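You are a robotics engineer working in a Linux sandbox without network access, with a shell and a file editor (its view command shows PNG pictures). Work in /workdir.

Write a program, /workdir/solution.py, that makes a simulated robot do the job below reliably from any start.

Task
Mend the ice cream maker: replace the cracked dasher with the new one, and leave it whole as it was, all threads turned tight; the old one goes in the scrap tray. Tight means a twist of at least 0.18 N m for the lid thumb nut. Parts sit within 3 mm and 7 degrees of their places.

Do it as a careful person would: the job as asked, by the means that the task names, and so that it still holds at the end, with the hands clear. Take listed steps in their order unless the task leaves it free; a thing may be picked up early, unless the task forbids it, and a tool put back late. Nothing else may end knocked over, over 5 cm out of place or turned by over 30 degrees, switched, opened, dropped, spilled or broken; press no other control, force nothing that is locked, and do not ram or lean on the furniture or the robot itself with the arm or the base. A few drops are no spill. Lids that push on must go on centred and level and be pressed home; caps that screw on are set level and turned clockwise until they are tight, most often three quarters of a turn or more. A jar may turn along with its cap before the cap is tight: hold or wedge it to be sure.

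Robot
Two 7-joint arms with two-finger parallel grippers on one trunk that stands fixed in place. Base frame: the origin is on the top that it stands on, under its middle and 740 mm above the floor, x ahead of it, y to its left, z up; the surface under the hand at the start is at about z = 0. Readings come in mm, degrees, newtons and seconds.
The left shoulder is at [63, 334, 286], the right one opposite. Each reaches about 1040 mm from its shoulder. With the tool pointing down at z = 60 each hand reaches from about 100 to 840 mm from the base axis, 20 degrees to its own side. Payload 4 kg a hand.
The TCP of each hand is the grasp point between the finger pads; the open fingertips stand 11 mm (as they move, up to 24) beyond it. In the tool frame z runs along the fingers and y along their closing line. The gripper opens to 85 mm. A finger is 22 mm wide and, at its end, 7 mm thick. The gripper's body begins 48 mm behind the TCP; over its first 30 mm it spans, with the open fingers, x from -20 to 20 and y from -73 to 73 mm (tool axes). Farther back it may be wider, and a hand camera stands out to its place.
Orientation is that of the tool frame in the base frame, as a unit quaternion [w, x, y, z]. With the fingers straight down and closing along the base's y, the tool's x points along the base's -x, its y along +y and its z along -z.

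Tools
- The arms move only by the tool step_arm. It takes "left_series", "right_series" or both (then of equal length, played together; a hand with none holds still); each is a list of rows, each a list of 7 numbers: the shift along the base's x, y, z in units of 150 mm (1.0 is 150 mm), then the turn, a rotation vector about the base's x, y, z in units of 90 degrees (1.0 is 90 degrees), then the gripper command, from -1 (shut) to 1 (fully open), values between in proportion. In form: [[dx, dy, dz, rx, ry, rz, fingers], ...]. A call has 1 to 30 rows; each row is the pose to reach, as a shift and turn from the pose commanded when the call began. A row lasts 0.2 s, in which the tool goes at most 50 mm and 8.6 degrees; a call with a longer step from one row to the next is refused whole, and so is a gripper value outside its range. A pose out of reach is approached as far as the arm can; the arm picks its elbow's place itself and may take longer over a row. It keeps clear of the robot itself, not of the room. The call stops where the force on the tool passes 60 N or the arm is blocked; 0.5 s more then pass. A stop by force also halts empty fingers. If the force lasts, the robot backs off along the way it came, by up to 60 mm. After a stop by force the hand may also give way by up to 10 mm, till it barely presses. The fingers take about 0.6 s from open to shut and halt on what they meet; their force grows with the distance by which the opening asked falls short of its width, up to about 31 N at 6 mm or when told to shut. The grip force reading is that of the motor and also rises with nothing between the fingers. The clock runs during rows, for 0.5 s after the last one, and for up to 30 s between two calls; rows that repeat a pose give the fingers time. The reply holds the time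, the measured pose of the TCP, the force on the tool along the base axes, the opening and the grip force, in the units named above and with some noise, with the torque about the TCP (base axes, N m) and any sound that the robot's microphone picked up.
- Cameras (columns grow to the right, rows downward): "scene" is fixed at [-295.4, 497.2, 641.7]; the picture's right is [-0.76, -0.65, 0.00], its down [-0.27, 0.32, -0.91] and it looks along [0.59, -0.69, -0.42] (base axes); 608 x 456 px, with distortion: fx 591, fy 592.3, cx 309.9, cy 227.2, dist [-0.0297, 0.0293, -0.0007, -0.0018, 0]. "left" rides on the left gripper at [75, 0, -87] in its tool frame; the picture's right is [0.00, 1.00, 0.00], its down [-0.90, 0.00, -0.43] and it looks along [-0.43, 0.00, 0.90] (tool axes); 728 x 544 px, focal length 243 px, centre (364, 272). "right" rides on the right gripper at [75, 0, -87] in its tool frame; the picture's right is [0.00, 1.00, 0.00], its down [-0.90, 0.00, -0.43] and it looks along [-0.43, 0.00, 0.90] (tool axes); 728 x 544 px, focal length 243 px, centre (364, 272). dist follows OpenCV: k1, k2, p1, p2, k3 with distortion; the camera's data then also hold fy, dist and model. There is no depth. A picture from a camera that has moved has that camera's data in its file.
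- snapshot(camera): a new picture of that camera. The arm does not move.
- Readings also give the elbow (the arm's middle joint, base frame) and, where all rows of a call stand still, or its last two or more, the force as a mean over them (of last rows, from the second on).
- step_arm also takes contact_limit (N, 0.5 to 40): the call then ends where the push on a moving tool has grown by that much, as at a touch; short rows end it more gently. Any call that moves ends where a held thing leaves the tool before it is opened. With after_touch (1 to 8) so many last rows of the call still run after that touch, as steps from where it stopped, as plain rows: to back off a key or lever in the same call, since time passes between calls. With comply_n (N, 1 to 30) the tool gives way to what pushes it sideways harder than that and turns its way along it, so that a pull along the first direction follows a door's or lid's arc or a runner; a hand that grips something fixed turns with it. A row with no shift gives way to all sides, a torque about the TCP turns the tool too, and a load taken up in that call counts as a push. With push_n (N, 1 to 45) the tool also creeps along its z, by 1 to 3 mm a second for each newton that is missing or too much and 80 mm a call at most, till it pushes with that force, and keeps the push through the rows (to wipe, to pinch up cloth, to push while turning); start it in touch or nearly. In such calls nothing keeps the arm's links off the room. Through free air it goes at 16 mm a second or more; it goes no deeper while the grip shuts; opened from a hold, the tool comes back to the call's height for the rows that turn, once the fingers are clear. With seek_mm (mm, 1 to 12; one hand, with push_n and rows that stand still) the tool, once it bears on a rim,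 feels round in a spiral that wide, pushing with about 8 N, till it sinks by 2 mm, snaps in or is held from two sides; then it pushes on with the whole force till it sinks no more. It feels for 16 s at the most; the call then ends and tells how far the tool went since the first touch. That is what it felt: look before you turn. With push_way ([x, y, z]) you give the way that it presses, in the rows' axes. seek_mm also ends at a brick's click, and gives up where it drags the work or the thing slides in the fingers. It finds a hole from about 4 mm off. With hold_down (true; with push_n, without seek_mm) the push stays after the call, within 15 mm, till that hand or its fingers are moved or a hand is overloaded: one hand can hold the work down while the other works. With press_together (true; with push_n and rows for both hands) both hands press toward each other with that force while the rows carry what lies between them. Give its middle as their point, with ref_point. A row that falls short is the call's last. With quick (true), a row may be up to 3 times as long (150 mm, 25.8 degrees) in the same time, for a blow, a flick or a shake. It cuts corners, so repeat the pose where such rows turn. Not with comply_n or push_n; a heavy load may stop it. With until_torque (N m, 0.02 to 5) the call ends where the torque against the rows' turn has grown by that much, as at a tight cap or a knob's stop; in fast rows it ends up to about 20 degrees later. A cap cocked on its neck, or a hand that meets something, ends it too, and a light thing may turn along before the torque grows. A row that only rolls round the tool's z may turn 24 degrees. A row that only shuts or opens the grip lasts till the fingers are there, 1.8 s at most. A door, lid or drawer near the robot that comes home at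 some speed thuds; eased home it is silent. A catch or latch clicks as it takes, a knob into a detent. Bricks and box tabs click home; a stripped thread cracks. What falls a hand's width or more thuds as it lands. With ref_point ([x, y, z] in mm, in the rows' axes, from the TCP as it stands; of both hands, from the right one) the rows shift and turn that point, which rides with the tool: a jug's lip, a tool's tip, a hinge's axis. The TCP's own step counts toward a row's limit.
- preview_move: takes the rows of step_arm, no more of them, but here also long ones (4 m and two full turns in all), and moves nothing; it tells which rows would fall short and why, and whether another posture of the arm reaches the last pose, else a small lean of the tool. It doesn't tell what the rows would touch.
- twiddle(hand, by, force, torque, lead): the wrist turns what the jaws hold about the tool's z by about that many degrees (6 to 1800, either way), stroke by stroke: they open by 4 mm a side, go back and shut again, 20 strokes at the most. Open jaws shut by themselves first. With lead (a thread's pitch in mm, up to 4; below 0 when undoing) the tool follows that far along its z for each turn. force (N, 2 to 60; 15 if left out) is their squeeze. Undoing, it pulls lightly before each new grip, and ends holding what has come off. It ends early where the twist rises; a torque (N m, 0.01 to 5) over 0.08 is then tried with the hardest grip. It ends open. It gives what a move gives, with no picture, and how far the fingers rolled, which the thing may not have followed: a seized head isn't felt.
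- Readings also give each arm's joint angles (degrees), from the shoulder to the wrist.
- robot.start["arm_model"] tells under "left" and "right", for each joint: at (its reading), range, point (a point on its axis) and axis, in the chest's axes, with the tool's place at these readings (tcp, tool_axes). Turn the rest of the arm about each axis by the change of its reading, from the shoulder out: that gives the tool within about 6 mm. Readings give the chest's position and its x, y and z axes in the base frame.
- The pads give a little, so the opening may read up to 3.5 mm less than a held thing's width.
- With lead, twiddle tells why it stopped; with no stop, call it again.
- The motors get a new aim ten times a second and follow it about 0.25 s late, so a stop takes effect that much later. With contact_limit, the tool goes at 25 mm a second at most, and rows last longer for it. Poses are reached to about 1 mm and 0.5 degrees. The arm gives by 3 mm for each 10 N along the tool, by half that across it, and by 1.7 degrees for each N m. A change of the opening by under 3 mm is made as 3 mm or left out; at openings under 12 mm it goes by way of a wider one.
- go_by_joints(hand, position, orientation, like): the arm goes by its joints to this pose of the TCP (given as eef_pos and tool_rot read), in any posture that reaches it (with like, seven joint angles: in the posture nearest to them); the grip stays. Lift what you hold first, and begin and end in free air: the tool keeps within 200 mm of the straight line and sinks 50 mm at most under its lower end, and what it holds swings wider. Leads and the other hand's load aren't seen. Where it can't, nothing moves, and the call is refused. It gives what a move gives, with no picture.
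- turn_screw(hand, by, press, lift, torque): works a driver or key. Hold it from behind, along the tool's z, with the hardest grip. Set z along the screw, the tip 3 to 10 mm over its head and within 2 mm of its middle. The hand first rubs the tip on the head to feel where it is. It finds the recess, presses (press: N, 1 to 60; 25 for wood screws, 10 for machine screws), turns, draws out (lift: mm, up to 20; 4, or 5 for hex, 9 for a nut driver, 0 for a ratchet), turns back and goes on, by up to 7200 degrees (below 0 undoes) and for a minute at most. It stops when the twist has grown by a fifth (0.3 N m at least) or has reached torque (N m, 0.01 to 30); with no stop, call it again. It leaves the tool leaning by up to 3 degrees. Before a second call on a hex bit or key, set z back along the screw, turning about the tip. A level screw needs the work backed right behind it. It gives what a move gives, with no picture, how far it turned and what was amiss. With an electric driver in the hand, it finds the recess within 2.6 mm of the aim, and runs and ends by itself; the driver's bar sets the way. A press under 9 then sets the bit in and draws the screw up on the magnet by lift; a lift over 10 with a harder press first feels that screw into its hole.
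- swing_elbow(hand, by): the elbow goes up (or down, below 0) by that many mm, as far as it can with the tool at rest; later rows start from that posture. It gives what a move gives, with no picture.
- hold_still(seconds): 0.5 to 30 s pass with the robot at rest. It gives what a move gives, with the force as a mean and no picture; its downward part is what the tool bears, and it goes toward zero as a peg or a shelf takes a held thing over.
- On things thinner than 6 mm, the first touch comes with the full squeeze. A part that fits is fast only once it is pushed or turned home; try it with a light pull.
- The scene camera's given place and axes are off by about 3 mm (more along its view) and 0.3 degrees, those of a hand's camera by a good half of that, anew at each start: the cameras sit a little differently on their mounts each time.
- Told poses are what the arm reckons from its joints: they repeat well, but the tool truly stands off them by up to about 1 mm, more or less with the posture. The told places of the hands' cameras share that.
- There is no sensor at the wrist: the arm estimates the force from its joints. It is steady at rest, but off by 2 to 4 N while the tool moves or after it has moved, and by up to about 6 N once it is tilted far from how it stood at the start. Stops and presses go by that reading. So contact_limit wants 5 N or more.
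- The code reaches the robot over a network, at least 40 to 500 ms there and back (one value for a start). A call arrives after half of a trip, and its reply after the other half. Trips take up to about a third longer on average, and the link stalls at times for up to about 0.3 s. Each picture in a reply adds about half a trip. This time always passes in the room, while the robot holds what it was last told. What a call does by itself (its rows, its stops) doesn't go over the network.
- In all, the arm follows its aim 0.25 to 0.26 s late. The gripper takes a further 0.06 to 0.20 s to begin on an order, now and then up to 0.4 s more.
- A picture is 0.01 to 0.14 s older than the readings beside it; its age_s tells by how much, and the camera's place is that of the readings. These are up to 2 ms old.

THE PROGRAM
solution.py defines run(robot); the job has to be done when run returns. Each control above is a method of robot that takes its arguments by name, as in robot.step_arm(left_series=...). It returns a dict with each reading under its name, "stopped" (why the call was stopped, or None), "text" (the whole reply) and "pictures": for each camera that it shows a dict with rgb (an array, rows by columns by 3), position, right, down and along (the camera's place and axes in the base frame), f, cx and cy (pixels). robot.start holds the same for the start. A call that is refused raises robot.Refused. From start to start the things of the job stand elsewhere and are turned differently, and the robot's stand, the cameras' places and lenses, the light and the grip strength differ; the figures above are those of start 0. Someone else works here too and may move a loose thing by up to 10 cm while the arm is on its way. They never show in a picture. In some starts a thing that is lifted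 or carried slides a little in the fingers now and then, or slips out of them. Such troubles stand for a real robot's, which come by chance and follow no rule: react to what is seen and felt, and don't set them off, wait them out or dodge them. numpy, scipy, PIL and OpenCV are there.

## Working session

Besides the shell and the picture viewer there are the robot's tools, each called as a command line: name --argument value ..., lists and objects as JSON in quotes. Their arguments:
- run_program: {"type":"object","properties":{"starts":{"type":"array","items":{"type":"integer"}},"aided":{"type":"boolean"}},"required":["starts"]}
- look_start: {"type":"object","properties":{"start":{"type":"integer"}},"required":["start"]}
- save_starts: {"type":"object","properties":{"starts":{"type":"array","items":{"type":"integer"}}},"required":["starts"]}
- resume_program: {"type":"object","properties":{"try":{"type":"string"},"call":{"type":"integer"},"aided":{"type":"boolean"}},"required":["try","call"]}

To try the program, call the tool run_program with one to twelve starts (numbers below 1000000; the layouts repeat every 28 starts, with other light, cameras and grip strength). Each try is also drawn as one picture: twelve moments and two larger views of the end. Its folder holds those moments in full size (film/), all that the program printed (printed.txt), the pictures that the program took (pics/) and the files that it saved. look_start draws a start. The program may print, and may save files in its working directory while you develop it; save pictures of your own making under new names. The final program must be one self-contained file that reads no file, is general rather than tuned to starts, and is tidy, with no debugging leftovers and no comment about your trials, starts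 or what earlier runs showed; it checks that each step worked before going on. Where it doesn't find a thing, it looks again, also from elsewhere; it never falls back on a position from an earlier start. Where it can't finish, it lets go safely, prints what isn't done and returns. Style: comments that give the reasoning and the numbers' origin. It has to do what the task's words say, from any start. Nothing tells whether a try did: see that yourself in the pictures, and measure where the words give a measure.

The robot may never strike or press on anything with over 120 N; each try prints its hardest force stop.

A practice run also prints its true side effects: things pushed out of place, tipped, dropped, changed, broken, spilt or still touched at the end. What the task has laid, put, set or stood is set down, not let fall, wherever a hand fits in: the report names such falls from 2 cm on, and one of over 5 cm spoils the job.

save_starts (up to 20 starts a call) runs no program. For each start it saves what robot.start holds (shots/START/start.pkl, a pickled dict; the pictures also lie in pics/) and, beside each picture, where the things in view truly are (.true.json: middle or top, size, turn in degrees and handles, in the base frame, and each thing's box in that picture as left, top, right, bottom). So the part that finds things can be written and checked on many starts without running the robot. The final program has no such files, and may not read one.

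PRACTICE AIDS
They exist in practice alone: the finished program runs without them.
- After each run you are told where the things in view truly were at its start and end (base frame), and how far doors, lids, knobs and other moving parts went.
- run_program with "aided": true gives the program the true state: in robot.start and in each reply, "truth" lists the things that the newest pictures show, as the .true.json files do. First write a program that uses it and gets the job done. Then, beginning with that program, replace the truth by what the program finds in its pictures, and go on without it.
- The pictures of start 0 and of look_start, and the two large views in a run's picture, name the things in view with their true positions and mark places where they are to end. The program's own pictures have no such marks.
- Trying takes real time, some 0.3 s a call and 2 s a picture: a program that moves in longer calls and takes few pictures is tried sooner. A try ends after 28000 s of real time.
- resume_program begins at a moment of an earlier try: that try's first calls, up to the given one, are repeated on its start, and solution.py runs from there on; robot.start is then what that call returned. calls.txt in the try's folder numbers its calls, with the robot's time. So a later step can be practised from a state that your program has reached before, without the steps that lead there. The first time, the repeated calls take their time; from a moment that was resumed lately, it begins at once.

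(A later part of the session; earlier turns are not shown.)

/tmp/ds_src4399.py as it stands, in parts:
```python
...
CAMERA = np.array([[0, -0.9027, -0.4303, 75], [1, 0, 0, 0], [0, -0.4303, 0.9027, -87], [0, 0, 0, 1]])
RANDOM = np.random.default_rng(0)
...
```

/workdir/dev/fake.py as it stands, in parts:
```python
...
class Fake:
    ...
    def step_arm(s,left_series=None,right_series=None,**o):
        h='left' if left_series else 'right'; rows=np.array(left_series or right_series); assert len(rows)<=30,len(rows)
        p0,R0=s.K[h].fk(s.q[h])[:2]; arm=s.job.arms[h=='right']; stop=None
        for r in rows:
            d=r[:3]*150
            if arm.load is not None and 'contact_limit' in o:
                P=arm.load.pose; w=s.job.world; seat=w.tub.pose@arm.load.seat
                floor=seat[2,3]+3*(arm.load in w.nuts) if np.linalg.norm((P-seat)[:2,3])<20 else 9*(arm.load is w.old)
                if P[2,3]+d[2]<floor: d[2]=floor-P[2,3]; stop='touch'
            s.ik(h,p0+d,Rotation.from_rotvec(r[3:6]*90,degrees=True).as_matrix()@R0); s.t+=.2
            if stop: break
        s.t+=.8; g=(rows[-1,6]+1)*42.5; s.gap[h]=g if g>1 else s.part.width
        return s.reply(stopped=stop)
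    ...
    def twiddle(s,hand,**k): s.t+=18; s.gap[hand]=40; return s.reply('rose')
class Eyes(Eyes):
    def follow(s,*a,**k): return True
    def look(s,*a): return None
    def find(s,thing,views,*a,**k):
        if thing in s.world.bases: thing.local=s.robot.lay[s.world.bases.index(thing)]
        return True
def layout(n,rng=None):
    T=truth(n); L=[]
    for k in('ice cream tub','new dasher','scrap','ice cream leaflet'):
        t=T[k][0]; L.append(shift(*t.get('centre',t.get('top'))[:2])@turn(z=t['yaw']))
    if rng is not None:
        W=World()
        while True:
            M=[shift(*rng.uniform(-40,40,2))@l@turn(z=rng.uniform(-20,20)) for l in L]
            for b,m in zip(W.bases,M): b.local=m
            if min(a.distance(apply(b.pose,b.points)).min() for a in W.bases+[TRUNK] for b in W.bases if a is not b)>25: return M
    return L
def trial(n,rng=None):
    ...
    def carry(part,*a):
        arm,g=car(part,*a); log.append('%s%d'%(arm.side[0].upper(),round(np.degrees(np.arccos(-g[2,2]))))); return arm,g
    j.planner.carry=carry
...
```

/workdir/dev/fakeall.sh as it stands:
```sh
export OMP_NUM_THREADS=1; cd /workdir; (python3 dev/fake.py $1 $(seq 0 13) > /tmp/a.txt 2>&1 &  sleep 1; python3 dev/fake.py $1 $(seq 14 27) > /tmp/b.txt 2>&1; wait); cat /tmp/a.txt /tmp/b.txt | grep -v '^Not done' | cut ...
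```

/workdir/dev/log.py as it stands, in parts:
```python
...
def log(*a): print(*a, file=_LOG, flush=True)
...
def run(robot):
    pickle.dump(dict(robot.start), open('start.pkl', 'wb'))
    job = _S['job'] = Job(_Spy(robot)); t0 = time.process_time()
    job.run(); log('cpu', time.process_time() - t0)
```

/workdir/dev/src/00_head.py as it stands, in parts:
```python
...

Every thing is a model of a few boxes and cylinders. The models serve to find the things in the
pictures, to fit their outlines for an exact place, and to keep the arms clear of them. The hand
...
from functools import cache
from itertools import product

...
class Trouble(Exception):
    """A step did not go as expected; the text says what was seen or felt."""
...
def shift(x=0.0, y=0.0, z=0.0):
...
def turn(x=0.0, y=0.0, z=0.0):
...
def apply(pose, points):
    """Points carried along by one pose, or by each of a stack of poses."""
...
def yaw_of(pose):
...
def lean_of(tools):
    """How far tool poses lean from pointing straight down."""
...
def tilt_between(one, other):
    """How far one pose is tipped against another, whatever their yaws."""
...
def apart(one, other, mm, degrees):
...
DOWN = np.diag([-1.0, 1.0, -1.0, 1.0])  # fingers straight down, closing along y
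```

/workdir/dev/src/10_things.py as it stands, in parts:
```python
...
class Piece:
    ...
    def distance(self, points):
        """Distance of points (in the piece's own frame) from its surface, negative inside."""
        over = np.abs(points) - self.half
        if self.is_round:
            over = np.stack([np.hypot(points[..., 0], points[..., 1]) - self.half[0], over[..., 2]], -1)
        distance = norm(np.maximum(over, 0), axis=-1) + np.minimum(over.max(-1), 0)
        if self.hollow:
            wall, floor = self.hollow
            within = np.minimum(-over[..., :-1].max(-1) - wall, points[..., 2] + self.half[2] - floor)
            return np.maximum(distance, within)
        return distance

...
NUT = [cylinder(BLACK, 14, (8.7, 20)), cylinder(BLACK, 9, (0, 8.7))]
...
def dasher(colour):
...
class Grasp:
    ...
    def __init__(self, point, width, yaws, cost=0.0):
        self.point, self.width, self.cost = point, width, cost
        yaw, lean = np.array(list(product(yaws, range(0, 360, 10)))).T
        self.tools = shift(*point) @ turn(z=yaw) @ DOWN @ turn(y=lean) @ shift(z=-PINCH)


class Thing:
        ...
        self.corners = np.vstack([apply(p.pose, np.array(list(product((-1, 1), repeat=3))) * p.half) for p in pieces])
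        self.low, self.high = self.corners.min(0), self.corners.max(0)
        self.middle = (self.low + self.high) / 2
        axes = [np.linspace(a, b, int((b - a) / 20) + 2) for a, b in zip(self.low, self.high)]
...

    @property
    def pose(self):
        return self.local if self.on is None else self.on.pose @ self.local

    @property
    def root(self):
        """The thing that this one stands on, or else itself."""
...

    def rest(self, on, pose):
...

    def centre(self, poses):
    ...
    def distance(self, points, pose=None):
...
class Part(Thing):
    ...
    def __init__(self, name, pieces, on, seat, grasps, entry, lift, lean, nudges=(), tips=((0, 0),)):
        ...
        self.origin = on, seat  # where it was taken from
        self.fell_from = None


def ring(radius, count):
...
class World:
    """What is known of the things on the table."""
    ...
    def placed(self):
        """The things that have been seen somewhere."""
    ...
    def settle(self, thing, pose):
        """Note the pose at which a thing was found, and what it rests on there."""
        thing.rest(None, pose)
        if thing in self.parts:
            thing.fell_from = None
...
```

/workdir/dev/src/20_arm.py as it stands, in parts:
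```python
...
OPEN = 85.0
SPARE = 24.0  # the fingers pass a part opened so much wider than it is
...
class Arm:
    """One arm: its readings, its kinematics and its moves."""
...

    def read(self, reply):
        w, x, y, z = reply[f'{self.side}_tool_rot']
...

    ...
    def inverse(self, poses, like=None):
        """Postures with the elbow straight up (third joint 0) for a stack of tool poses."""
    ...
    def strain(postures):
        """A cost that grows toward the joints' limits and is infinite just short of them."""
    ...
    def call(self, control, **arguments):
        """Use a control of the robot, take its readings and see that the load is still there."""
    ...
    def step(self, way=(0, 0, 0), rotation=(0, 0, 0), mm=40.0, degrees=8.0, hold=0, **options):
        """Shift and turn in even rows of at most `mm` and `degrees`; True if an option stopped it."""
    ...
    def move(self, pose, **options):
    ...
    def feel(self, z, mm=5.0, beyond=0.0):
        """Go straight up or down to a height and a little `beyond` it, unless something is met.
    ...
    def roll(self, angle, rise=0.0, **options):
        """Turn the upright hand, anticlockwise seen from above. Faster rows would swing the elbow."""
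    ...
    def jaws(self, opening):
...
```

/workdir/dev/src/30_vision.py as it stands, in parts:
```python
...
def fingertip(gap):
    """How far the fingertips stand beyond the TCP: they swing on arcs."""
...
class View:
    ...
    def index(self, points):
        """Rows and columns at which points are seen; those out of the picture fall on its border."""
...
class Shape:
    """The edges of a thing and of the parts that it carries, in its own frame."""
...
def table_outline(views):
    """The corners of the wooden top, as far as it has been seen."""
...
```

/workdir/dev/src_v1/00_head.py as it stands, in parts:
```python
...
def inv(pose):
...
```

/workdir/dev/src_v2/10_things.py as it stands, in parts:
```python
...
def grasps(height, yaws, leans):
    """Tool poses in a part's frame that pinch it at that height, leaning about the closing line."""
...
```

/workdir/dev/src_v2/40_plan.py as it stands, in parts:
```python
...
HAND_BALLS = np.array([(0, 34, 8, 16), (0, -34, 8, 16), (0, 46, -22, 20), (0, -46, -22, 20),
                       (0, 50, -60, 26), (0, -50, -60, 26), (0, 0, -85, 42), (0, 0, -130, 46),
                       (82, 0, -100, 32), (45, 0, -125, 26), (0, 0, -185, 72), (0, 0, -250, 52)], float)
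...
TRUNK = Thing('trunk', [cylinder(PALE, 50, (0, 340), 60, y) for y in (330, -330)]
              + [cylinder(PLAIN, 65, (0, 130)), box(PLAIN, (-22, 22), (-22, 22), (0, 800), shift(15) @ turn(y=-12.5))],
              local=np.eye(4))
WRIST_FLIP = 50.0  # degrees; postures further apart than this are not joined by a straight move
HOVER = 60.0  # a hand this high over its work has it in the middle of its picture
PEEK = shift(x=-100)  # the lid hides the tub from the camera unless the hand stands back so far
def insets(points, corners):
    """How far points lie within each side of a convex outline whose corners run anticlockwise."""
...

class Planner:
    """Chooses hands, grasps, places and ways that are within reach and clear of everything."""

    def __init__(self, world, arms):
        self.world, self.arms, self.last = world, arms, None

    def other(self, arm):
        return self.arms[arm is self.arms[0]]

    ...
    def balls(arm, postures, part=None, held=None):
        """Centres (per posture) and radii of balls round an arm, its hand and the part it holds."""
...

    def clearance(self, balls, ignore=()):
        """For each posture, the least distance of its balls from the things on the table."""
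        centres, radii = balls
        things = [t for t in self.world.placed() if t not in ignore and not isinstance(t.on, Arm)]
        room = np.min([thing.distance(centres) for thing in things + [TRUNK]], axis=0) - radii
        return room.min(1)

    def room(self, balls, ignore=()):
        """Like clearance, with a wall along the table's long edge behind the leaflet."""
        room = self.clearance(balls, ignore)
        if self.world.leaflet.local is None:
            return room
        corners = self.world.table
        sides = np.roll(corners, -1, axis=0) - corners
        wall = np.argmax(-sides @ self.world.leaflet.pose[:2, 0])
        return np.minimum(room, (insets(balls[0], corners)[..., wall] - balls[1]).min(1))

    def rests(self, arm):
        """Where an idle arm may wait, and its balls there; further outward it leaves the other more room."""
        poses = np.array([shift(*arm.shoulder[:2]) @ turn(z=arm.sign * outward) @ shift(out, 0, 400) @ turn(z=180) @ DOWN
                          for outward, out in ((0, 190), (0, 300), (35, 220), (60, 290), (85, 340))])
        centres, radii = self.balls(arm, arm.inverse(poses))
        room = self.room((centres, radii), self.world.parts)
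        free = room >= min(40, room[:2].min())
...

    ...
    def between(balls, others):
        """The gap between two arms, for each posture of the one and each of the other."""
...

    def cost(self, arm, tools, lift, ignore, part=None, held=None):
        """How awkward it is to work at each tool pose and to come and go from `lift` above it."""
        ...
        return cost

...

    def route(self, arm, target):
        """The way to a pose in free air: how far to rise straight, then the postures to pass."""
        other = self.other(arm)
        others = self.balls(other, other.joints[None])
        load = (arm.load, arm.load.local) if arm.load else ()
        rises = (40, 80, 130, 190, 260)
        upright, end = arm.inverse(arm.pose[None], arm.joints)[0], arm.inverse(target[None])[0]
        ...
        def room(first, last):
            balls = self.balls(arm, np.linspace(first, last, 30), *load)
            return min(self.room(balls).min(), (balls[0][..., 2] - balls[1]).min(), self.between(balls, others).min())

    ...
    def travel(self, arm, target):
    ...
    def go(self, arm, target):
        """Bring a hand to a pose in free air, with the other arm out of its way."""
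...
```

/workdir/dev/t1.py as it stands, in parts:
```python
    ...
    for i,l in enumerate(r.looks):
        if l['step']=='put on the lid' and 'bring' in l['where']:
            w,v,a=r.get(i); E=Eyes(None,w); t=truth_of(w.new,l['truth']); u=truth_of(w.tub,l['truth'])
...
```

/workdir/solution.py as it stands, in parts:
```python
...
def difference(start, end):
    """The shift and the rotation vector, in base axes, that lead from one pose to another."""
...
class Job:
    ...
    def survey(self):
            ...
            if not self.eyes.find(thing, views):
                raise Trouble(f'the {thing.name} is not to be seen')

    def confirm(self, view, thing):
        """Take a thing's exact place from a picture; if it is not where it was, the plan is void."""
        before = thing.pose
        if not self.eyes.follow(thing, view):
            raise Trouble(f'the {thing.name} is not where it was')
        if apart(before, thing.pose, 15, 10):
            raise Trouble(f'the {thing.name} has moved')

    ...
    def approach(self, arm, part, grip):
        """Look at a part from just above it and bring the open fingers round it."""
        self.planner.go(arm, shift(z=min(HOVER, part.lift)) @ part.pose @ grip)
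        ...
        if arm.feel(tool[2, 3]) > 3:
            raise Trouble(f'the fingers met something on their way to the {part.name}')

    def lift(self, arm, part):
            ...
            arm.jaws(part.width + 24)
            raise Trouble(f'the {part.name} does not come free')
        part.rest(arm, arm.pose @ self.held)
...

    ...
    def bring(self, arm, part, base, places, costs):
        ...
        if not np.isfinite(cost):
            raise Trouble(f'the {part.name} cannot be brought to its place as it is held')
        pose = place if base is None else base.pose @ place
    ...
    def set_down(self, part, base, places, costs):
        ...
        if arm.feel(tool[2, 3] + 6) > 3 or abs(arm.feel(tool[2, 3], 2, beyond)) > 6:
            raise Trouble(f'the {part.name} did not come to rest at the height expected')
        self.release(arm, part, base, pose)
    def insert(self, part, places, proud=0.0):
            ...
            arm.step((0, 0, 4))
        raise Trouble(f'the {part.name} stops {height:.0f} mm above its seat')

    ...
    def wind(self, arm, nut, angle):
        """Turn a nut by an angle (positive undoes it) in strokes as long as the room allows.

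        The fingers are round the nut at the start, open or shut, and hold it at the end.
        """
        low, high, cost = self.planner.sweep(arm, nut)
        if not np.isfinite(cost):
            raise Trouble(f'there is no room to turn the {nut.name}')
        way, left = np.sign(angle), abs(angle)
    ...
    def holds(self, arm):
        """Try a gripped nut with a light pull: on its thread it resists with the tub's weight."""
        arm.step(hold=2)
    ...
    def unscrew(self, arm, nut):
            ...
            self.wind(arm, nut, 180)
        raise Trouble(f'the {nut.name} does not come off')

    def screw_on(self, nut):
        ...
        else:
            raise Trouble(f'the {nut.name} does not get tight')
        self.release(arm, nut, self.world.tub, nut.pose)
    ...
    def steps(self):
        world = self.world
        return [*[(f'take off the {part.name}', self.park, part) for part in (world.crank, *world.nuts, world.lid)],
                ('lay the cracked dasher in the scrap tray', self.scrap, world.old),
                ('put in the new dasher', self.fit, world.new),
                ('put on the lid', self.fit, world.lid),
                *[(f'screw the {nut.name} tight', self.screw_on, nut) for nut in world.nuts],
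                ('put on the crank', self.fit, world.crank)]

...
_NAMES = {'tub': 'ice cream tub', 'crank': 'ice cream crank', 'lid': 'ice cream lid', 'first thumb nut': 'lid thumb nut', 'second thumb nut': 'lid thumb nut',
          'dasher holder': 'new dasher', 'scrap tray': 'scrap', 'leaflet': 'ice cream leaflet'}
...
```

```bash
cd /workdir/dev; python3 - <<'E'
s=open('src/40_plan.py').read()
s=s.replace("self.world, self.arms, self.last = world, arms, None\n","self.world, self.arms, self.last = world, arms, None\n        self.doubt = 0.0  # so much chance is added to the costs, so that a plan that failed is not repeated\n")
s=s.replace("HOVER = 60.0","STEEPEST = 75.0  # degrees; the most that a hand may lean\nHOVER = 60.0")
s=s.replace('''class Planner:''','''def lean_cost(tools, limit):
    lean = lean_of(tools)
    return np.where(lean < limit, lean / 25 + (np.maximum(lean - 45, 0) / 12) ** 2, np.inf)


class Planner:''')
a=s.index("    def clearance(self"); b=s.index("    def rests(self")
s=s[:a]+'''    def clearance(self, balls, ignore=()):
        """For each posture, the least distance of its balls from the things on the table."""
        centres, radii = balls
        things = [t for t in self.world.placed() if t not in ignore and t.root not in ignore and not isinstance(t.on, Arm)]
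        return (np.min([thing.distance(centres) for thing in things + [TRUNK]], axis=0) - radii).min(-1)

    def room(self, balls, ignore=()):
        """Like clearance, with the table itself and a wall along its edge behind the leaflet."""
        centres, radii = balls
        room = np.minimum(self.clearance(balls, ignore), (centres[..., 2] - radii).min(-1))
        if self.world.leaflet.local is None:
            return room
        corners = self.world.table
        wall = np.argmax((corners - np.roll(corners, -1, axis=0)) @ self.world.leaflet.pose[:2, 0])
        return np.minimum(room, (insets(centres, corners)[..., wall] - radii).min(-1))

    def fingers_fit(self, tools, width, ignore=()):
        """Whether the fingertips have room at each tool pose, from shut on a width to open round it."""
        tip, inner, outer = fingertip(width), width / 2 + 3, (width + SPARE) / 2 + 7
        points = np.array(list(product((-11, 0, 11), (-outer, -inner, inner, outer), (tip, tip - 18))))
        return self.room((apply(tools, points), 0.0), ignore) > 1

'''+s[b:]
a=s.index("    def cost(self"); b=s.index("    def route(self")
s=s[:a]+'''    def cost(self, arm, tools, lift=0.0, part=None, held=None, base=None):
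        """How awkward it is to work on a part at each tool pose, coming and going from `lift` above it.

        If the part is `held` (its pose in the hand), it has to keep clear of all but its base, too.
        """
        high = arm.inverse(shift(z=lift) @ tools)
        low = arm.inverse(tools, high)
        cost = np.where(np.abs(high - low).max(1) < WRIST_FLIP, self.doubt * RANDOM.random(len(tools)), np.inf)
        others = self.rests(self.other(arm))[1]
        for postures, height in ((low, 0), (high, lift)):
            cost += arm.strain(postures) / 2
            fit = np.isfinite(cost)
            if fit.any():
                centres, radii = self.balls(arm, postures[fit])
                gaps = self.between((centres, radii), others)
                room = self.room((centres[:, 2:], radii[2:]), [part])  # the fingertips are checked apart
                if held is not None:
                    points = apply(shift(z=height) @ tools[fit] @ held, part.points)
                    room = np.minimum(room, self.clearance((points, 4.0), [part, base]))
                cost[fit] += np.where((room > 6) & (gaps.max(1) > 25),
                                      np.maximum(30 - room, 0) / 15 + (gaps < 60).sum(1) / 8, np.inf)
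        return cost

    def goal(self, arm, part, held, width, base, places, costs):
        """The best of some places on a base (None: the table) for a part held so, and its cost."""
        fitting = base is self.world.tub
        lift = part.lift if fitting else HOVER
        tools = (places if base is None else base.pose @ places) @ inv(held)
        costs = costs + lean_cost(tools, part.lean if fitting else STEEPEST)
        likely = np.argsort(costs + arm.strain(arm.inverse(tools)))[:40]
        places, tools, costs = places[likely], tools[likely], costs[likely]
        costs = costs + self.cost(arm, tools, lift, part, held, base)
        if fitting and part is self.world.lid:
            costs += self.cost(arm, shift(z=lift) @ tools @ PEEK, 0, part, held) / 4
        costs[~self.fingers_fit(shift(z=3) @ tools, width, [part])] = np.inf
        return places[costs.argmin()], costs.min()

    def grips(self, part, grasp):
        """A grasp's tool poses that come from above, each drawn back until the hand has room, and their costs."""
        limit = 3 if part.threaded else part.lean if part.on is self.world.tub else STEEPEST
        costs = grasp.cost + lean_cost(part.pose @ grasp.tools, limit)
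        grips = grasp.tools[np.isfinite(costs), None] @ shift(z=-np.arange(18))
        free = self.fingers_fit(part.pose @ grips, grasp.width)
        free &= (part.distance(apply(grips, HAND_BALLS[2:, :3]), np.eye(4)) > HAND_BALLS[2:, 3]).all(-1)
        some = np.flatnonzero(free.any(1))
        back = free[some].argmax(1)
        return grips[some, back], costs[np.isfinite(costs)][some] + back / 5

    def carry(self, part, base, places, costs):
        """The hand, its pose in the part's frame and the width to take a part by, so that it can be put
        at one of the places; None if there is no such way."""
        choices = []
        if isinstance(part.on, Arm):
            choices.append((0.0, 0.0, part.on, inv(part.local), part.width))
        for grasp in [] if choices else part.grasps:
            grips, own = self.grips(part, grasp)
            leans = lean_cost(places @ grips[:, None], part.lean if base is self.world.tub else STEEPEST)
            for arm in self.arms if len(grips) else []:
                taking = self.cost(arm, part.pose @ grips, part.lift if part.on is self.world.tub else HOVER, part)
                taking += own + (arm is not self.last) / 2 + 5 * arm.glare + (self.sweep(arm, part)[2] if part.threaded else 0)
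                choices += zip(taking + (costs + leans).min(1), taking, repeat(arm), grips, repeat(grasp.width))
        best, least = None, np.inf
        for bound, taking, arm, grip, width in sorted(choices, key=lambda choice: choice[0])[:150]:
            if bound < least:
                cost = taking + self.goal(arm, part, inv(grip), width, base, places, costs)[1]
                if cost < least:
                    best, least = (arm, grip, width), cost
        return best

    def sweep(self, arm, nut):
        """The widest range of the hand's yaw that is free over a nut's stud, and its cost."""
        tool = shift(*(self.world.tub.pose @ nut.seat @ nut.grasps[0].tools[0])[:3, 3])
        heading = -arm.sign * arm.inverse((tool @ DOWN)[None])[0, 0]
        yaws = heading + np.arange(-160, 161, 10)  # the last joint is at 0 with the camera outward
        costs = self.cost(arm, tool @ turn(z=yaws + 180) @ DOWN, nut.lift, nut)
        edges = np.flatnonzero(np.diff(np.r_[0, np.isfinite(costs), 0])).reshape(-1, 2)
        first, end = max(edges, key=lambda edge: edge[1] - edge[0], default=(0, 0))
        if end - first < 7:
            return 0.0, 0.0, np.inf
        return yaws[first], yaws[end - 1], costs[first:end].min() + 33 / (end - first)

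    def spots(self, part, stance):
        """Free places on the table for a part in a stance, and their costs: the nearer the tub, the better."""
        x, y, yaw = np.array(list(product(range(160, 760, 30), range(-690, 691, 30), range(0, 360, 45)))).T
        places = shift(x, y) @ turn(z=yaw) @ stance
        outline = apply(places, part.points[ConvexHull(apply(stance, part.points)[:, :2]).vertices])
        inside = insets(outline, self.world.table).min((1, 2)) > 50
        places, outline = places[inside], outline[inside]
        outline = np.concatenate([outline, (outline + part.centre(places)[:, None]) / 2], axis=1)
        room = self.clearance((outline, 0.0), [part])
        way = norm(part.centre(places)[:, :2] - self.world.tub.pose[:2, 3], axis=1)
        costs = np.where(room > 20, np.maximum(70 - room, 0) / 25 + way / 180, np.inf)
        best = np.argsort(costs)[:900]
        return places[best], costs[best]

    def outlook(self, point, height, views):
        """A hand, and a pose for it at about that height, that shows a point from a new side."""
        x, y, z, yaw = np.array([(*step[:2, 3], z, yaw) for step in ring(110, 8) + ring(220, 8)
                                 for z in (0, 70, 140) for yaw in range(0, 360, 45)]).T
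        tools = shift(point[0] + x, point[1] + y, height + z) @ turn(z=yaw) @ DOWN
        behind_fingers = x * tools[:, 0, 0] + y * tools[:, 1, 0] > 50
        novelty = np.min([norm((tools @ CAMERA - view.camera)[:, :2, 3], axis=1) for view in views], axis=0, initial=200)
        costs = np.hypot(x, y) / 40 + z / 40 + 4 * behind_fingers - novelty / 40
        costs = np.array([costs + self.cost(arm, tools, 0, *arm.burden) + 5 * arm.glare + 3 * bool(arm.load)
                          + (arm is not self.last) for arm in self.arms])
        side, best = np.unravel_index(costs.argmin(), costs.shape)
        if np.isinf(costs[side, best]):
            raise Trouble('no hand can get a look there')
        return self.arms[side], tools[best]

'''+s[b:]
s=s.replace("        load = (arm.load, arm.load.local) if arm.load else ()\n","").replace("*load)","*arm.burden)")
s=s.replace("others = self.balls(other, other.joints[None])","others = self.balls(other, other.joints[None], *other.burden)")
s=s.replace("min(self.room(balls).min(), (balls[0][..., 2] - balls[1]).min(), ","min(self.room(balls).min(), ")
open('src/40_plan.py','w').write(s)
s=open('src/00_head.py').read()
s=s.replace("import product","import product, repeat")
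open('src/00_head.py','w').write(s)
s=open('src/20_arm.py').read()
s=s.replace('''    def read(self''','''    @property
    def burden(self):
        """The part in the hand and its pose there."""
        return self.load, self.load and self.load.local

    def read(self''')
open('src/20_arm.py','w').write(s)
s=open('src/10_things.py').read()
s=s.replace("        self.fell_from = None\n\n","        self.fell_from, self.threaded = None, pieces is NUT\n\n")
s=s.replace("self.point, self.width, self.cost = point, width, cost","self.width, self.cost = width, cost")
s=s.replace('''        thing.rest(None, pose)
''','''        if thing is self.tub and thing.local is not None and pose[:3, 0] @ thing.pose[:3, 0] < 0:
            pose = pose @ turn(z=180)  # without its crank it looks the same either way round
        thing.rest(None, pose)
''')
s+='''            thing.threaded = thing.threaded and thing.on is self.tub
            if thing.threaded:
                thing.local = thing.seat
'''
open('src/10_things.py','w').write(s)
E
cat > src/50_job.py <<'E'


# ------------------------------------------------------------------------------------------ job

PITCH = 1.0  # mm a turn: the studs are M6
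THREAD = 1080.0  # degrees from a nut's first bite to its seat
TIGHT = 0.3  # N m: well over the 0.18 asked for, and under the 0.45 at which the tub turns along
SEARCH = [(350, -150), (350, 150), (350, 420), (550, 150), (550, -200), (350, -450), (400, -650), (200, -100)]


class Job:
    def __init__(self, robot):
        self.robot, self.world = robot, World()
        self.arms = [Arm(robot, 'left'), Arm(robot, 'right')]
        self.planner, self.eyes = Planner(self.world, self.arms), Eyes(robot, self.world)
        self.first_views = [self.eyes.look(arm, robot.start) for arm in self.arms]

    # ---- looking

    def survey(self):
        """Look over the table with both hands from high up, and find the large things."""
        views = list(self.first_views)
        for arm in self.arms:  # up and back from the leaflet's top, whose place is not known yet
            if arm.pose[2, 3] < 360:
                arm.step((*(arm.shoulder[:2] - arm.pose[:2, 3]) / 6, 370 - arm.pose[2, 3]))
        for arm in sorted(self.arms, key=lambda arm: arm.sign * arm.pose[1, 3]):
            self.planner.travel(arm, shift(340, arm.sign * 200, 390) @ turn(z=180) @ DOWN)
            views.append(self.eyes.look(arm))
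        self.world.table = table_outline(views)
        views = [view for view in views if view.glare < 0.15] or views
        for thing in self.world.bases:
            pose = self.eyes.find(thing, views)
            if pose is not None:
                self.world.settle(thing, pose)
        self.search_lost()

    def look_at(self, point, height, views):
        """Add to some views one of a point from a new side."""
        arm, tool = self.planner.outlook(point, height, views)
        self.planner.go(arm, tool)
        if arm.load is None and arm.opening < OPEN:
            arm.jaws(OPEN)
        views.append(self.eyes.look(arm))

    def search(self, thing):
        """Look for a thing from one place after another: round where it was last, then all over the table."""
        near = [getattr(thing, 'fell_from', None), None if thing.local is None else thing.centre(thing.pose)]
        views = []
        for point in [point for point in near if point is not None for _ in range(3)] + SEARCH:
            self.look_at(point, 330, views)
            pose = self.eyes.find(thing, views[-3:]) if len(views) > 1 else None
            if pose is not None and thing in self.world.parts:  # how it lies shows only from close by
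                close = []
                for _ in range(3):
                    self.look_at(thing.centre(pose), apply(pose, thing.corners)[:, 2].max() + 90, close)
                pose = self.eyes.find(thing, close)
            if pose is not None:
                return pose
        raise Trouble(f'the {thing.name} is not to be seen')

    def search_lost(self):
        for thing in self.world.things:
            if thing.lost:
                self.world.settle(thing, self.search(thing))

    def confirm(self, view, thing):
        """Take a thing's exact place from a picture; if it is not where it was, the plan is void."""
        before = thing.pose
        if not self.eyes.follow(thing, view):
            thing.lost = True
            raise Trouble(f'the {thing.name} is not where it was')
        if apart(before, thing.pose, 15, 10):
            raise Trouble(f'the {thing.name} has moved')

    def inspect(self, arm, part):
        """See that a part is in its place. On the machine, all but a dasher are placed best by the whole."""
        view = self.eyes.look(arm)
        self.confirm(view, part.root)
        if part in self.world.dashers and part is not part.root:
            self.confirm(view, part)

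    # ---- taking

    def approach(self, part, arm, grip, width):
        """Look at a part from just above it and bring the open fingers round it."""
        self.planner.go(arm, shift(z=min(HOVER, part.lift)) @ part.pose @ grip)
        if arm.opening < OPEN:
            arm.jaws(OPEN)
        self.inspect(arm, part)
        tool = part.pose @ grip
        part.width, arm.opening = width, width + SPARE
        arm.move(shift(z=45) @ tool)
        if arm.feel(tool[2, 3]) > 3:
            part.lost = True
            raise Trouble(f'the fingers met something on their way to the {part.name}')

    def pick(self, part, arm, grip, width):
        if part.on is arm:
            return
        self.approach(part, arm, grip, width)
        if part.threaded:
            self.unscrew(arm, part)
        else:
            arm.grip(part)
        height, (entry, lift) = arm.pose[2, 3], (part.entry, part.lift) if part.on is self.world.tub else (15, HOVER)
        part.origin = part.on, part.local
        part.on, part.local, arm.load = arm, inv(grip), part
        if arm.feel(height + entry) > 3:
            arm.feel(height)
            (part.on, part.local), arm.load = part.origin, None
            raise Trouble(f'the {part.name} does not come free')
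        arm.step((0, 0, height + lift - arm.pose[2, 3]))

    def take(self, part, base, places, costs):
        """Get a part into a hand that can bring it to one of the places, if need be by way of the table."""
        for _ in range(4):
            plan = self.planner.carry(part, base, places, costs)
            if plan:
                return self.pick(part, *plan)
            self.lay_aside(part)
        raise Trouble(f'neither hand can bring the {part.name} to its place')

    # ---- putting

    def bring(self, part, base, places, costs):
        """Carry a held part to over the best of the places and look at both; gives that place as seen now."""
        arm, world = part.on, self.world
        for _ in range(3):
            held = part.local
            place, cost = self.planner.goal(arm, part, held, part.width, base, places, costs)
            if np.isinf(cost):
                break
            pose = place if base is None else base.pose @ place
            hover = shift(z=part.lift if base is world.tub else HOVER) @ pose @ inv(held)
            closing = base is world.tub and part is world.lid
            self.planner.go(arm, hover @ PEEK if closing else hover)
            view = self.eyes.look(arm)
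            self.eyes.follow(part, view)
            if base is not None:
                self.confirm(view, base)
            if closing:
                self.confirm(view, world.new)
                if not self.stands(world.new):
                    raise Trouble('the new dasher no longer stands straight')
            if not apart(held, part.local, 12, 6):
                return place if base is None else base.pose @ place
        raise Trouble(f'the {part.name} cannot be brought to its place as it is held')

    def release(self, arm, part, base, pose):
        arm.load = None
        part.rest(base, pose)
        arm.jaws(part.width + SPARE)
        arm.step((0, 0, HOVER), mm=20)

    def set_down(self, part, base, places, costs):
        """Put a held part on the table or in the tray, letting go only once it rests there."""
        arm, pose = part.on, self.bring(part, base, places, costs)
        tool = pose @ inv(part.local)
        arm.move(shift(z=40) @ tool)
        # A dasher that lies tips in the fingers under 3 N, too little to feel: it is taken by height.
        beyond = 2 if part in self.world.dashers else 8
        if arm.feel(tool[2, 3] + 8) > 3 or abs(arm.feel(tool[2, 3], 2, beyond)) > 7:
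            raise Trouble(f'the {part.name} did not come to rest at the height expected')
        if part in self.world.dashers:  # let go, its shaft sinks level
            pose[:3, :3] = turn(*np.degrees(np.cross((0, 0, pose[2, 2]), pose[:3, 2])))[:3, :3] @ pose[:3, :3]
        self.release(arm, part, base, pose)
        self.inspect(arm, part)

    def lay_aside(self, part):
        """Put a part on a free place of the table, in the handiest stance that a hand can give it."""
        for stance in part.stances:
            spots = self.planner.spots(part, stance)
            plan = self.planner.carry(part, None, *spots)
            if plan:
                self.pick(part, *plan)
                return self.set_down(part, None, *spots)
        raise Trouble(f'neither hand can lay the {part.name} aside')

    def insert(self, part, yaws, costs=0.0, proud=0.0):
        """Lower a part onto the machine, at one of the yaws, until it is no more than `proud` short of its seat."""
        goal = self.world.tub, part.seat @ turn(z=np.array(yaws)), costs + np.zeros(len(yaws))
        self.take(part, *goal)
        arm, pose = part.on, self.bring(part, *goal)
        arm.move(shift(z=part.lift) @ pose @ inv(part.local))
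        height = part.entry
        for nudge in part.nudges:
            tool = pose @ nudge @ inv(part.local)
            arm.move(shift(z=height + 5) @ tool)
            height = proud + arm.feel(tool[2, 3] + proud, 2 if height < 30 else 3, beyond=5)
            if height < proud + 3:
                return arm, pose
            arm.step((0, 0, 4))
        raise Trouble(f'the {part.name} stops {height:.0f} mm above its seat')

    def fit(self, part, yaws, costs=0.0):
        arm, pose = self.insert(part, yaws, costs)
        arm.step((0, 0, -5), mm=1.5, contact_limit=10)  # press it home
        self.release(arm, part, self.world.tub, pose)
        self.inspect(arm, part)

    def stands(self, dasher):
        """Whether a dasher stands in the can as it should; left to lean, it would tip by 9 degrees."""
        return dasher.on is self.world.tub and tilt_between(dasher.local, dasher.seat) < 2.5 and not all(
            apart(dasher.local, dasher.seat @ turn(z=yaw), 4, 5) for yaw in (0, 180))

    # ---- threads

    def wind(self, arm, nut, angle):
        """Turn a nut by an angle (positive undoes it) in strokes as long as the room allows.

        The fingers are round the nut at the start, open or shut, and hold it at the end.
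        """
        low, high, cost = self.planner.sweep(arm, nut)
        if not np.isfinite(cost):
            raise Trouble(f'there is no room to turn the {nut.name}')
        way, left = np.sign(angle), abs(angle)
        guard = {'until_torque': 0.4} if way < 0 else {}
        middle = (low + high) / 2
        yaw = middle + (yaw_of(arm.pose) - middle + 180) % 360 - 180
        while left > 0:
            room = high - yaw if way > 0 else yaw - low
            wanted = min(left, high - low)
            if room < (min(wanted, 60) if arm.opening == 0 else wanted):
                arm.jaws(nut.width + 12)
                arm.roll(way * (room - wanted))
                yaw, room = yaw + way * (room - wanted), wanted
            if arm.opening > 0:
                arm.grip(nut)
            stroke = way * min(left, room)
            if arm.roll(stroke, stroke / 360 * PITCH, **guard):
                return
            yaw, left = yaw + stroke, left - abs(stroke)

    @staticmethod
    def holds(arm):
        """Try a gripped nut with a light pull: on its thread it resists with the tub's weight."""
        arm.step(hold=2)
        slack = arm.force[2]
        arm.step((0, 0, 3), hold=3)
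        pull = slack - arm.force[2]
        arm.step((0, 0, -3))
        return pull > 4

    def unscrew(self, arm, nut):
        for angle in (THREAD + 120, *[240] * 6):
            self.wind(arm, nut, angle)
            if not self.holds(arm):
                nut.threaded = False
                return
        raise Trouble(f'the {nut.name} does not come off')

    # ---- the steps

    def take_off(self, part):
        for _ in range(4):
            if part.on is None and abs(part.pose[2, 3]) < 3 and part.pose[2, 2] > 0.99:
                return
            self.lay_aside(part)
        raise Trouble(f'the {part.name} does not stand on the table')

    def scrap(self, part):
        if part.on is self.world.tray:
            return
        # Lying along the tray with its foot on the floor (4 mm up), the shaft rising by 9 degrees:
        # that keeps the fingertips off the floor and leaves the dasher 1 cm to sink.
        skew, end, face = np.array(list(product(range(-36, 37, 12), (0, 180), (90, -90)))).T
        lying = shift(z=9) @ turn(z=end + skew) @ turn(y=81) @ turn(z=face)
        corners = apply(lying, part.corners)[..., :2]
        goal = self.world.tray, shift(*-(corners.min(1) + corners.max(1)).T / 2) @ lying, np.abs(skew) / 20
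        self.take(part, *goal)
        self.set_down(part, *goal)

    def stand(self, dasher):
        # A hand that cannot give it the right yaw stands it at another, and it is then taken anew.
        yaws = np.arange(0, 360, 30)
        for _ in range(4):
            if self.stands(dasher):
                return
            self.fit(dasher, yaws, 6.0 * (yaws % 180 > 0))
        raise Trouble(f'the {dasher.name} does not stand straight')

    def close(self, lid):
        if not self.stands(self.world.new):
            self.take_off(lid)
            self.stand(self.world.new)
        self.fit(lid, [0])

    def screw_on(self, nut):
        tub, proud = self.world.tub, THREAD / 360 * PITCH
        if nut.threaded:
            plan = self.planner.carry(nut, tub, nut.local[None], np.zeros(1))
            if not plan:
                raise Trouble(f'neither hand can reach the {nut.name}')
            arm = plan[0]
            self.approach(nut, *plan)
        else:
            arm, pose = self.insert(nut, range(0, 360, 20), proud=proud)
            # The stud now holds it level. However it sat in the fingers, they take it anew by its axis.
            arm.load, nut.threaded = None, True
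            nut.rest(tub, pose)
            arm.jaws(nut.width + 12)
            upright = shift(z=proud) @ pose @ nut.grasps[0].tools[0]
            arm.move(shift(*upright[:3, 3]) @ turn(z=yaw_of(arm.pose) + 180) @ DOWN)
            self.wind(arm, nut, -(THREAD - 90))
        reply = arm.call(self.robot.twiddle, hand=arm.side, by=THREAD + 120, lead=PITCH, torque=TIGHT, force=30)
        arm.grip(nut)
        nut.threaded = self.holds(arm)
        if not nut.threaded or 'rose' not in reply['text']:
            raise Trouble(f'the {nut.name} does not get tight')
        self.release(arm, nut, tub, nut.pose)

    def crown(self, crank):
        self.fit(crank, [(yaw_of(self.world.new.local) + 45) % 90 - 45])  # its hole has to match the dasher's square

    def steps(self):
        world = self.world
        return [('find the things', self.survey),
                *[(f'take off the {part.name}', self.take_off, part) for part in (world.crank, *world.nuts, world.lid)],
                ('lay the cracked dasher in the scrap tray', self.scrap, world.old),
                ('put in the new dasher', self.stand, world.new),
                ('put on the lid', self.close, world.lid),
                *[(f'screw the {nut.name} tight', self.screw_on, nut) for nut in world.nuts],
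                ('put on the crank', self.crown, world.crank)]
E
cat > src/60_run.py <<'E'

    # ---- carrying them out

    def back_off(self):
        """Raise the hands from their work: a held dasher has to clear the tub, the fingers the crank."""
        for arm in self.arms:
            if arm.load is None and arm.opening == 0:
                arm.jaws(min(arm.gap + SPARE, OPEN))
            height = 310 if arm.load in self.world.dashers else 270
            if arm.pose[2, 3] < height - 5:
                arm.feel(min(height, arm.pose[2, 3] + 140))

    def let_go(self):
        """Lower what a hand still holds until it touches, and leave it there."""
        for arm in self.arms:
            if arm.load:
                arm.feel(arm.pose[2, 3] - apply(arm.load.pose, arm.load.corners)[:, 2].min())
                self.release(arm, arm.load, None, arm.load.pose)

    def attempt(self, name, step, *arguments):
        """Carry out a step; after trouble, look for what is lost and plan the step anew."""
        for again in range(9):
            self.planner.doubt = 0.5 * max(again - 1, 0)
            try:
                if again:
                    self.back_off()
                    self.search_lost()
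                if again % 3 == 2:
                    self.lay_down()  # a fresh grip may help
                step(*arguments)
                return True
            except (Trouble, self.robot.Refused) as trouble:
                print(f'Trying to {name}: {trouble}.')
        return False

    def lay_down(self):
        for arm in self.arms:
            if arm.load and arm.load not in self.world.dashers:
                self.lay_aside(arm.load)

    def run(self):
        steps = self.steps()
        while steps and self.attempt(*steps[0]):
            steps.pop(0)
        for ending in (self.back_off, self.lay_down, self.let_go, self.back_off):
            try:
                ending()
            except (Trouble, self.robot.Refused) as trouble:
                print(f'Clearing the hands: {trouble}.')
        if steps:
            print('Not done: ' + '; '.join(step[0] for step in steps) + '.')


def run(robot):
    Job(robot).run()
E
python3 - <<'E'
s=open('/workdir/dev/fake.py').read()
a=s.index("class Eyes"); b=s.index("def layout")
s=s[:a]+'''class Eyes(Eyes):
    def follow(s,*a,**k): return True
    def look(s,arm,reply=None):
        if reply: s.v=super().look(arm,reply)
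        return s.v
    def find(s,thing,views,*a,**k): return s.robot.lay[s.world.bases.index(thing)]
'''+s[b:]
s=s.replace("arm,g=car(part,*a); log.append('%s%d'%(arm.side[0].upper(),round(np.degrees(np.arccos(-g[2,2]))))); return arm,g","p=car(part,*a); log.append('%s%d'%(p[0].side[0].upper(),round(lean_of(part.pose@p[1]))) if p else '-'); return p")
s=s.replace("else 9*(arm.load is w.old)","else P[2,3]-apply(P,arm.load.corners)[:,2].min()")
open('/workdir/dev/fake.py','w').write(s)
E
time bash fakeall.sh
```

```text
0 sim 521 cpu 6 L0 R0 R0 R0 L60 R10 R0 R0 R0 R0 []
1 sim 528 cpu 5 L0 L0 R0 R0 L60 R0 R0 L0 R0 L0 []
2 sim 526 cpu 5 R0 L0 R0 L0 R60 R10 L0 L0 R0 R0 []
3 sim 531 cpu 5 R0 R0 L0 R0 L60 R10 R0 R0 L0 R0 []
4 sim 335 cpu 5 L0 L0 L0 R0 R60 R0 R0 R10 
    FAIL screw the first thumb nut tight: there is no room to turn the first thumb nut [(array([ 232., -245.]), -90), (array([ 362., -325.]), -87), (array([253., 105.]), -94), (array([ 599., -292.]), -92)] []
5 sim 510 cpu 5 R0 R0 R0 R0 R60 R0 R0 R0 R0 R0 []
6 sim 536 cpu 5 R0 L0 L0 L0 R60 R10 R0 L0 L0 R0 []
7 sim 507 cpu 5 L0 L0 L0 L0 L60 L0 L0 L0 L0 L0 []
8 sim 533 cpu 6 R0 R0 L0 R0 L60 R0 R0 R0 L0 R0 []
9 sim 519 cpu 5 R0 R0 L0 L0 R60 R10 L0 L0 L0 R0 []
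10 sim 509 cpu 5 R0 R0 R0 R10 L60 R0 R10 R0 R0 R0 []
11 sim 510 cpu 4 R0 R0 R0 R0 R70 R10 R0 R0 R0 R0 []
12 sim 347 cpu 4 R0 L0 R0 R0 L60 R0 R0 R10 
    FAIL screw the first thumb nut tight: there is no room to turn the first thumb nut [(array([ 283., -307.]), -159), (array([ 144., -518.]), -88), (array([278., -69.]), -97), (array([ 588., -205.]), -82)] ['LIMIT screw
13 sim 517 cpu 5 R0 L0 R0 R0 L60 R10 R0 R0 R0 R0 []
14 sim 515 cpu 6 R0 R0 R0 R0 R60 R0 R0 R0 R0 R0 []
15 sim 547 cpu 5 R0 L0 L0 R0 R60 R0 R0 L0 L0 R0 []
16 sim 525 cpu 5 R0 R0 R0 R0 L60 R10 R0 R0 R0 R0 []
17 sim 511 cpu 4 R0 R0 R0 R0 R60 R0 R0 R0 R0 R0 []
18 sim 543 cpu 6 R0 L0 R0 R0 R60 R0 R0 L0 R0 R0 []
19 sim 513 cpu 4 R0 R0 R0 R0 L60 R0 R0 R0 R0 R0 []
20 sim 510 cpu 5 L0 L0 L0 L0 L60 L0 L0 L0 L0 L0 []
21 sim 510 cpu 4 L0 L0 L0 L0 L60 L0 L0 L0 L0 L0 []
22 sim 371 cpu 5 R0 L0 R0 R0 R60 R10 R0 R10 
    FAIL screw the first thumb nut tight: there is no room to turn the first thumb nut [(array([ 193., -121.]), -126), (array([ 205., -397.]), -125), (array([338., 141.]), -100), (array([ 476., -254.]), -92)] ['LIMIT scr
23 sim 531 cpu 5 R0 L0 L0 L0 R60 R0 L0 L0 L0 R0 []
24 sim 547 cpu 6 R0 L0 L0 L0 L60 R0 L0 L10 L0 R0 []
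25 sim 545 cpu 6 R0 R0 L0 L0 L60 R10 L0 R0 L0 R0 []
26 sim 511 cpu 4 R0 R0 R0 R0 R60 R20 R0 R0 R0 R0 []
27 sim 509 cpu 4 R0 R0 R0 R0 L60 R0 R0 R0 R0 R0 []
real	1m22.807s
user	2m40.100s
sys	0m1.778s
```

```bash
cd /workdir/dev; python3 - <<'E'
s=open('src/40_plan.py').read()
s=s.replace('''5 * arm.glare + (self.sweep(arm, part)[2] if part.threaded else 0)
''','''5 * arm.glare
                if part in self.world.nuts and self.world.tub in (part.on, base):
                    taking += self.sweep(arm, part)[2]
''')
open('src/40_plan.py','w').write(s)
E
cat > t1.py <<'E'
import sys; sys.argv=['x']; __name__='f'; exec(open('/workdir/dev/fake.py').read())
g0=Planner.goal
def goal(s,arm,part,held,width,base,pl,co):
    r=g0(s,arm,part,held,width,base,pl,co)
    if part is s.world.old and part.on is s.world.tub:
        T=(part.pose@inv(held))[None]
        print(arm.side,round(lean_of(T)[0]),'cam up' if T[0,2,0]>0 else 'cam low',inv(held)[:3,3],'take %.1f'%s.cost(arm,T,135,part)[0],'goal %.1f'%r[1])
    return r
Planner.goal=goal
trial(5)
E
python3 t1.py | head -24
```

```text
right 40 cam low [ -0.    6.4 131.7] take 0.2 goal inf
right 30 cam low [ -0.    5.  132.7] take 0.2 goal inf
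right 50 cam low [ -0.    7.7 130.4] take 0.4 goal inf
right 40 cam low [ -0.   -6.4 131.7] take 1.2 goal inf
left 40 cam low [ -0.   -6.4 131.7] take 0.8 goal inf
right 30 cam low [ -0.   -5.  132.7] take 1.2 goal inf
left 30 cam up [  0.   -5.  132.7] take 0.7 goal inf
right 30 cam up [  0.    5.  132.7] take 1.3 goal inf
left 30 cam low [ -0.   -5.  132.7] take 0.8 goal inf
left 40 cam up [  0.   -6.4 131.7] take 1.1 goal inf
right 50 cam low [ -0.   -7.7 130.4] take 1.5 goal inf
left 50 cam low [ -0.   -7.7 130.4] take 1.2 goal inf
right 20 cam low [ -0.    3.4 133.4] take 0.2 goal inf
right 30 cam up [  0.   -5.  132.7] take 1.7 goal inf
left 50 cam up [  0.   -7.7 130.4] take 2.0 goal inf
right 20 cam low [ -0.   -3.4 133.4] take 1.0 goal inf
left 20 cam up [  0.   -3.4 133.4] take 0.5 goal inf
right 60 cam low [ -0.    8.7 129. ] take 1.3 goal 3.2
right 20 cam up [  0.   -3.4 133.4] take 1.1 goal inf
right 20 cam up [  0.    3.4 133.4] take 1.1 goal inf
left 20 cam low [ -0.   -3.4 133.4] take 0.9 goal inf
left 20 cam low [ -0.    3.4 133.4] take 1.0 goal inf
right 60 cam low [ -0.   -8.7 129. ] take 2.1 goal 3.2
right 40 cam low [ -3.2   5.6 131.7] take 0.4 goal inf
```

```bash
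cd /workdir/dev; python3 - <<'E'
s=open('src/10_things.py').read()
s=s.replace('''            within = np.minimum(-over[..., :-1].max(-1) - wall, points[..., 2] + self.half[2] - floor)
            return np.maximum(distance, within)
''','''            to_wall = -over[..., :-1].max(-1) - wall
            to_wall = np.where(to_wall > 0, np.hypot(to_wall, np.maximum(over[..., -1], 0)), to_wall)
            return np.maximum(distance, np.minimum(to_wall, points[..., 2] + self.half[2] - floor))
''')
open('src/10_things.py','w').write(s)
s=open('log.py').read()
s=s.replace("def run(robot):","""_NAMES = {'tub': 'ice cream tub', 'crank': 'ice cream crank', 'lid': 'ice cream lid', 'first thumb nut': 'lid thumb nut', 'second thumb nut': 'lid thumb nut', 'leaflet': 'ice cream leaflet'}
def _err(thing, pose):
    c = [(np.array(t['centre']) - thing.centre(pose), t) for t in _S.get('truth') or [] if t['name'] == _NAMES.get(thing.name, thing.name)]
    if not c: return ''
    d, t = min(c, key=lambda x: norm(x[0])); return 'true-est %s yaw %d/%.1f tilt %d/%.1f' % (d, t['yaw'], yaw_of(pose), t['tilt'], tilt_between(pose, np.eye(4)))
_follow, _find, _fit = Eyes.follow, Eyes.find, Shape.fit
def fit(self, *a):
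    r = _fit(self, *a); _S['shares'].append(r[1]); return r
def follow(self, thing, view):
    P = thing.pose; _S['shares'] = []; ok = _follow(self, thing, view)
    log('      follow', thing.name, ok, '%.2f' % max(_S['shares']), 'moved', *difference(P, thing.pose), _err(thing, thing.pose)); return ok
def find(self, thing, views, *a):
    _S['shares'] = [0]; P = _find(self, thing, views, *a)
    log('      find', thing.name, '%.2f' % max(_S['shares']), *(() if P is None else (P[:3, 3], _err(thing, P)))); return P
Eyes.follow, Eyes.find, Shape.fit = follow, find, fit
def run(robot):""")
s=s.replace("job.run(); log('cpu'","job.run(); print('t', _S['clock']); log('cpu'")
open('log.py','w').write(s)
E
cat > build.sh <<'E'
cd /workdir; cat dev/src/[0-9]*.py "$@" > solution.py; python3 -c "import ast;ast.parse(open('/workdir/solution.py').read())"; python3 -m pyflakes solution.py 2>/dev/null | head
E
bash fakeall.sh; bash build.sh dev/log.py
```

```text
0 sim 516 cpu 4 L0 R0 R0 R0 R40 R10 R0 R0 R0 R0 []
1 sim 532 cpu 4 L0 L0 R0 R0 L40 R0 R0 L0 R0 L0 []
2 sim 525 cpu 5 R0 L0 R0 L0 R50 R10 L0 L0 R0 R0 []
3 sim 527 cpu 5 R0 R0 L0 R0 R50 R10 R0 R0 L0 R0 []
4 sim 519 cpu 6 L0 L0 L0 R0 R50 R0 R0 L10 L0 L0 []
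5 sim 511 cpu 5 R0 R0 R0 R0 R50 R0 R0 R0 R0 R0 []
6 sim 533 cpu 5 R0 L0 L0 L0 L40 R10 R0 L0 L0 R0 []
7 sim 513 cpu 4 L0 L0 L0 L0 R40 L0 L0 L0 L0 L0 []
8 sim 531 cpu 6 R0 R0 L0 R0 L40 R0 R0 R0 L0 R0 []
9 sim 525 cpu 5 R0 R0 L0 L0 L40 R10 L0 R0 L0 R0 []
10 sim 501 cpu 5 R0 R0 R0 R10 L40 R0 R10 R0 R0 R0 []
11 sim 510 cpu 5 R0 R0 R0 R0 R70 R10 R0 R0 R0 R0 []
12 sim 535 cpu 5 R0 L0 R0 R0 L50 R0 R0 L10 R0 R0 []
13 sim 521 cpu 5 R0 L0 R0 R0 R50 R10 R0 L0 R0 R0 []
14 sim 515 cpu 5 R0 R0 R0 R0 R40 R0 R0 R0 R0 R0 []
15 sim 547 cpu 4 R0 L0 L0 R0 R60 R0 R0 L0 L0 R0 []
16 sim 517 cpu 5 R0 R0 R0 R0 L40 R10 R0 R0 R0 R0 []
17 sim 511 cpu 5 R0 R0 R0 R0 R60 R0 R0 R0 R0 R0 []
18 sim 543 cpu 5 R0 L0 R0 R0 R50 R0 R0 L0 R0 R0 []
19 sim 517 cpu 4 R0 R0 R0 R0 R40 R0 R0 R0 R0 R0 []
20 sim 511 cpu 4 L0 L0 L0 L0 L50 L0 L0 L0 L0 L0 []
21 sim 509 cpu 4 L0 L0 L0 L0 L50 L0 L0 L0 L0 L0 []
22 sim 576 cpu 6 R0 L0 R0 R0 R50 R10 R0 L10 R0 R0 []
23 sim 533 cpu 5 R0 L0 L0 L0 R50 R0 L0 L0 L0 R0 []
24 sim 544 cpu 6 R0 L0 L0 L0 R50 R0 L0 L10 L0 R0 []
25 sim 545 cpu 7 R0 R0 L0 L0 L60 R10 L0 R0 L0 R0 []
26 sim 517 cpu 5 R0 R0 R0 R0 R40 R20 R0 R0 R0 R0 []
27 sim 507 cpu 4 R0 R0 R0 R0 R40 R0 R0 R0 R0 R0 []
```

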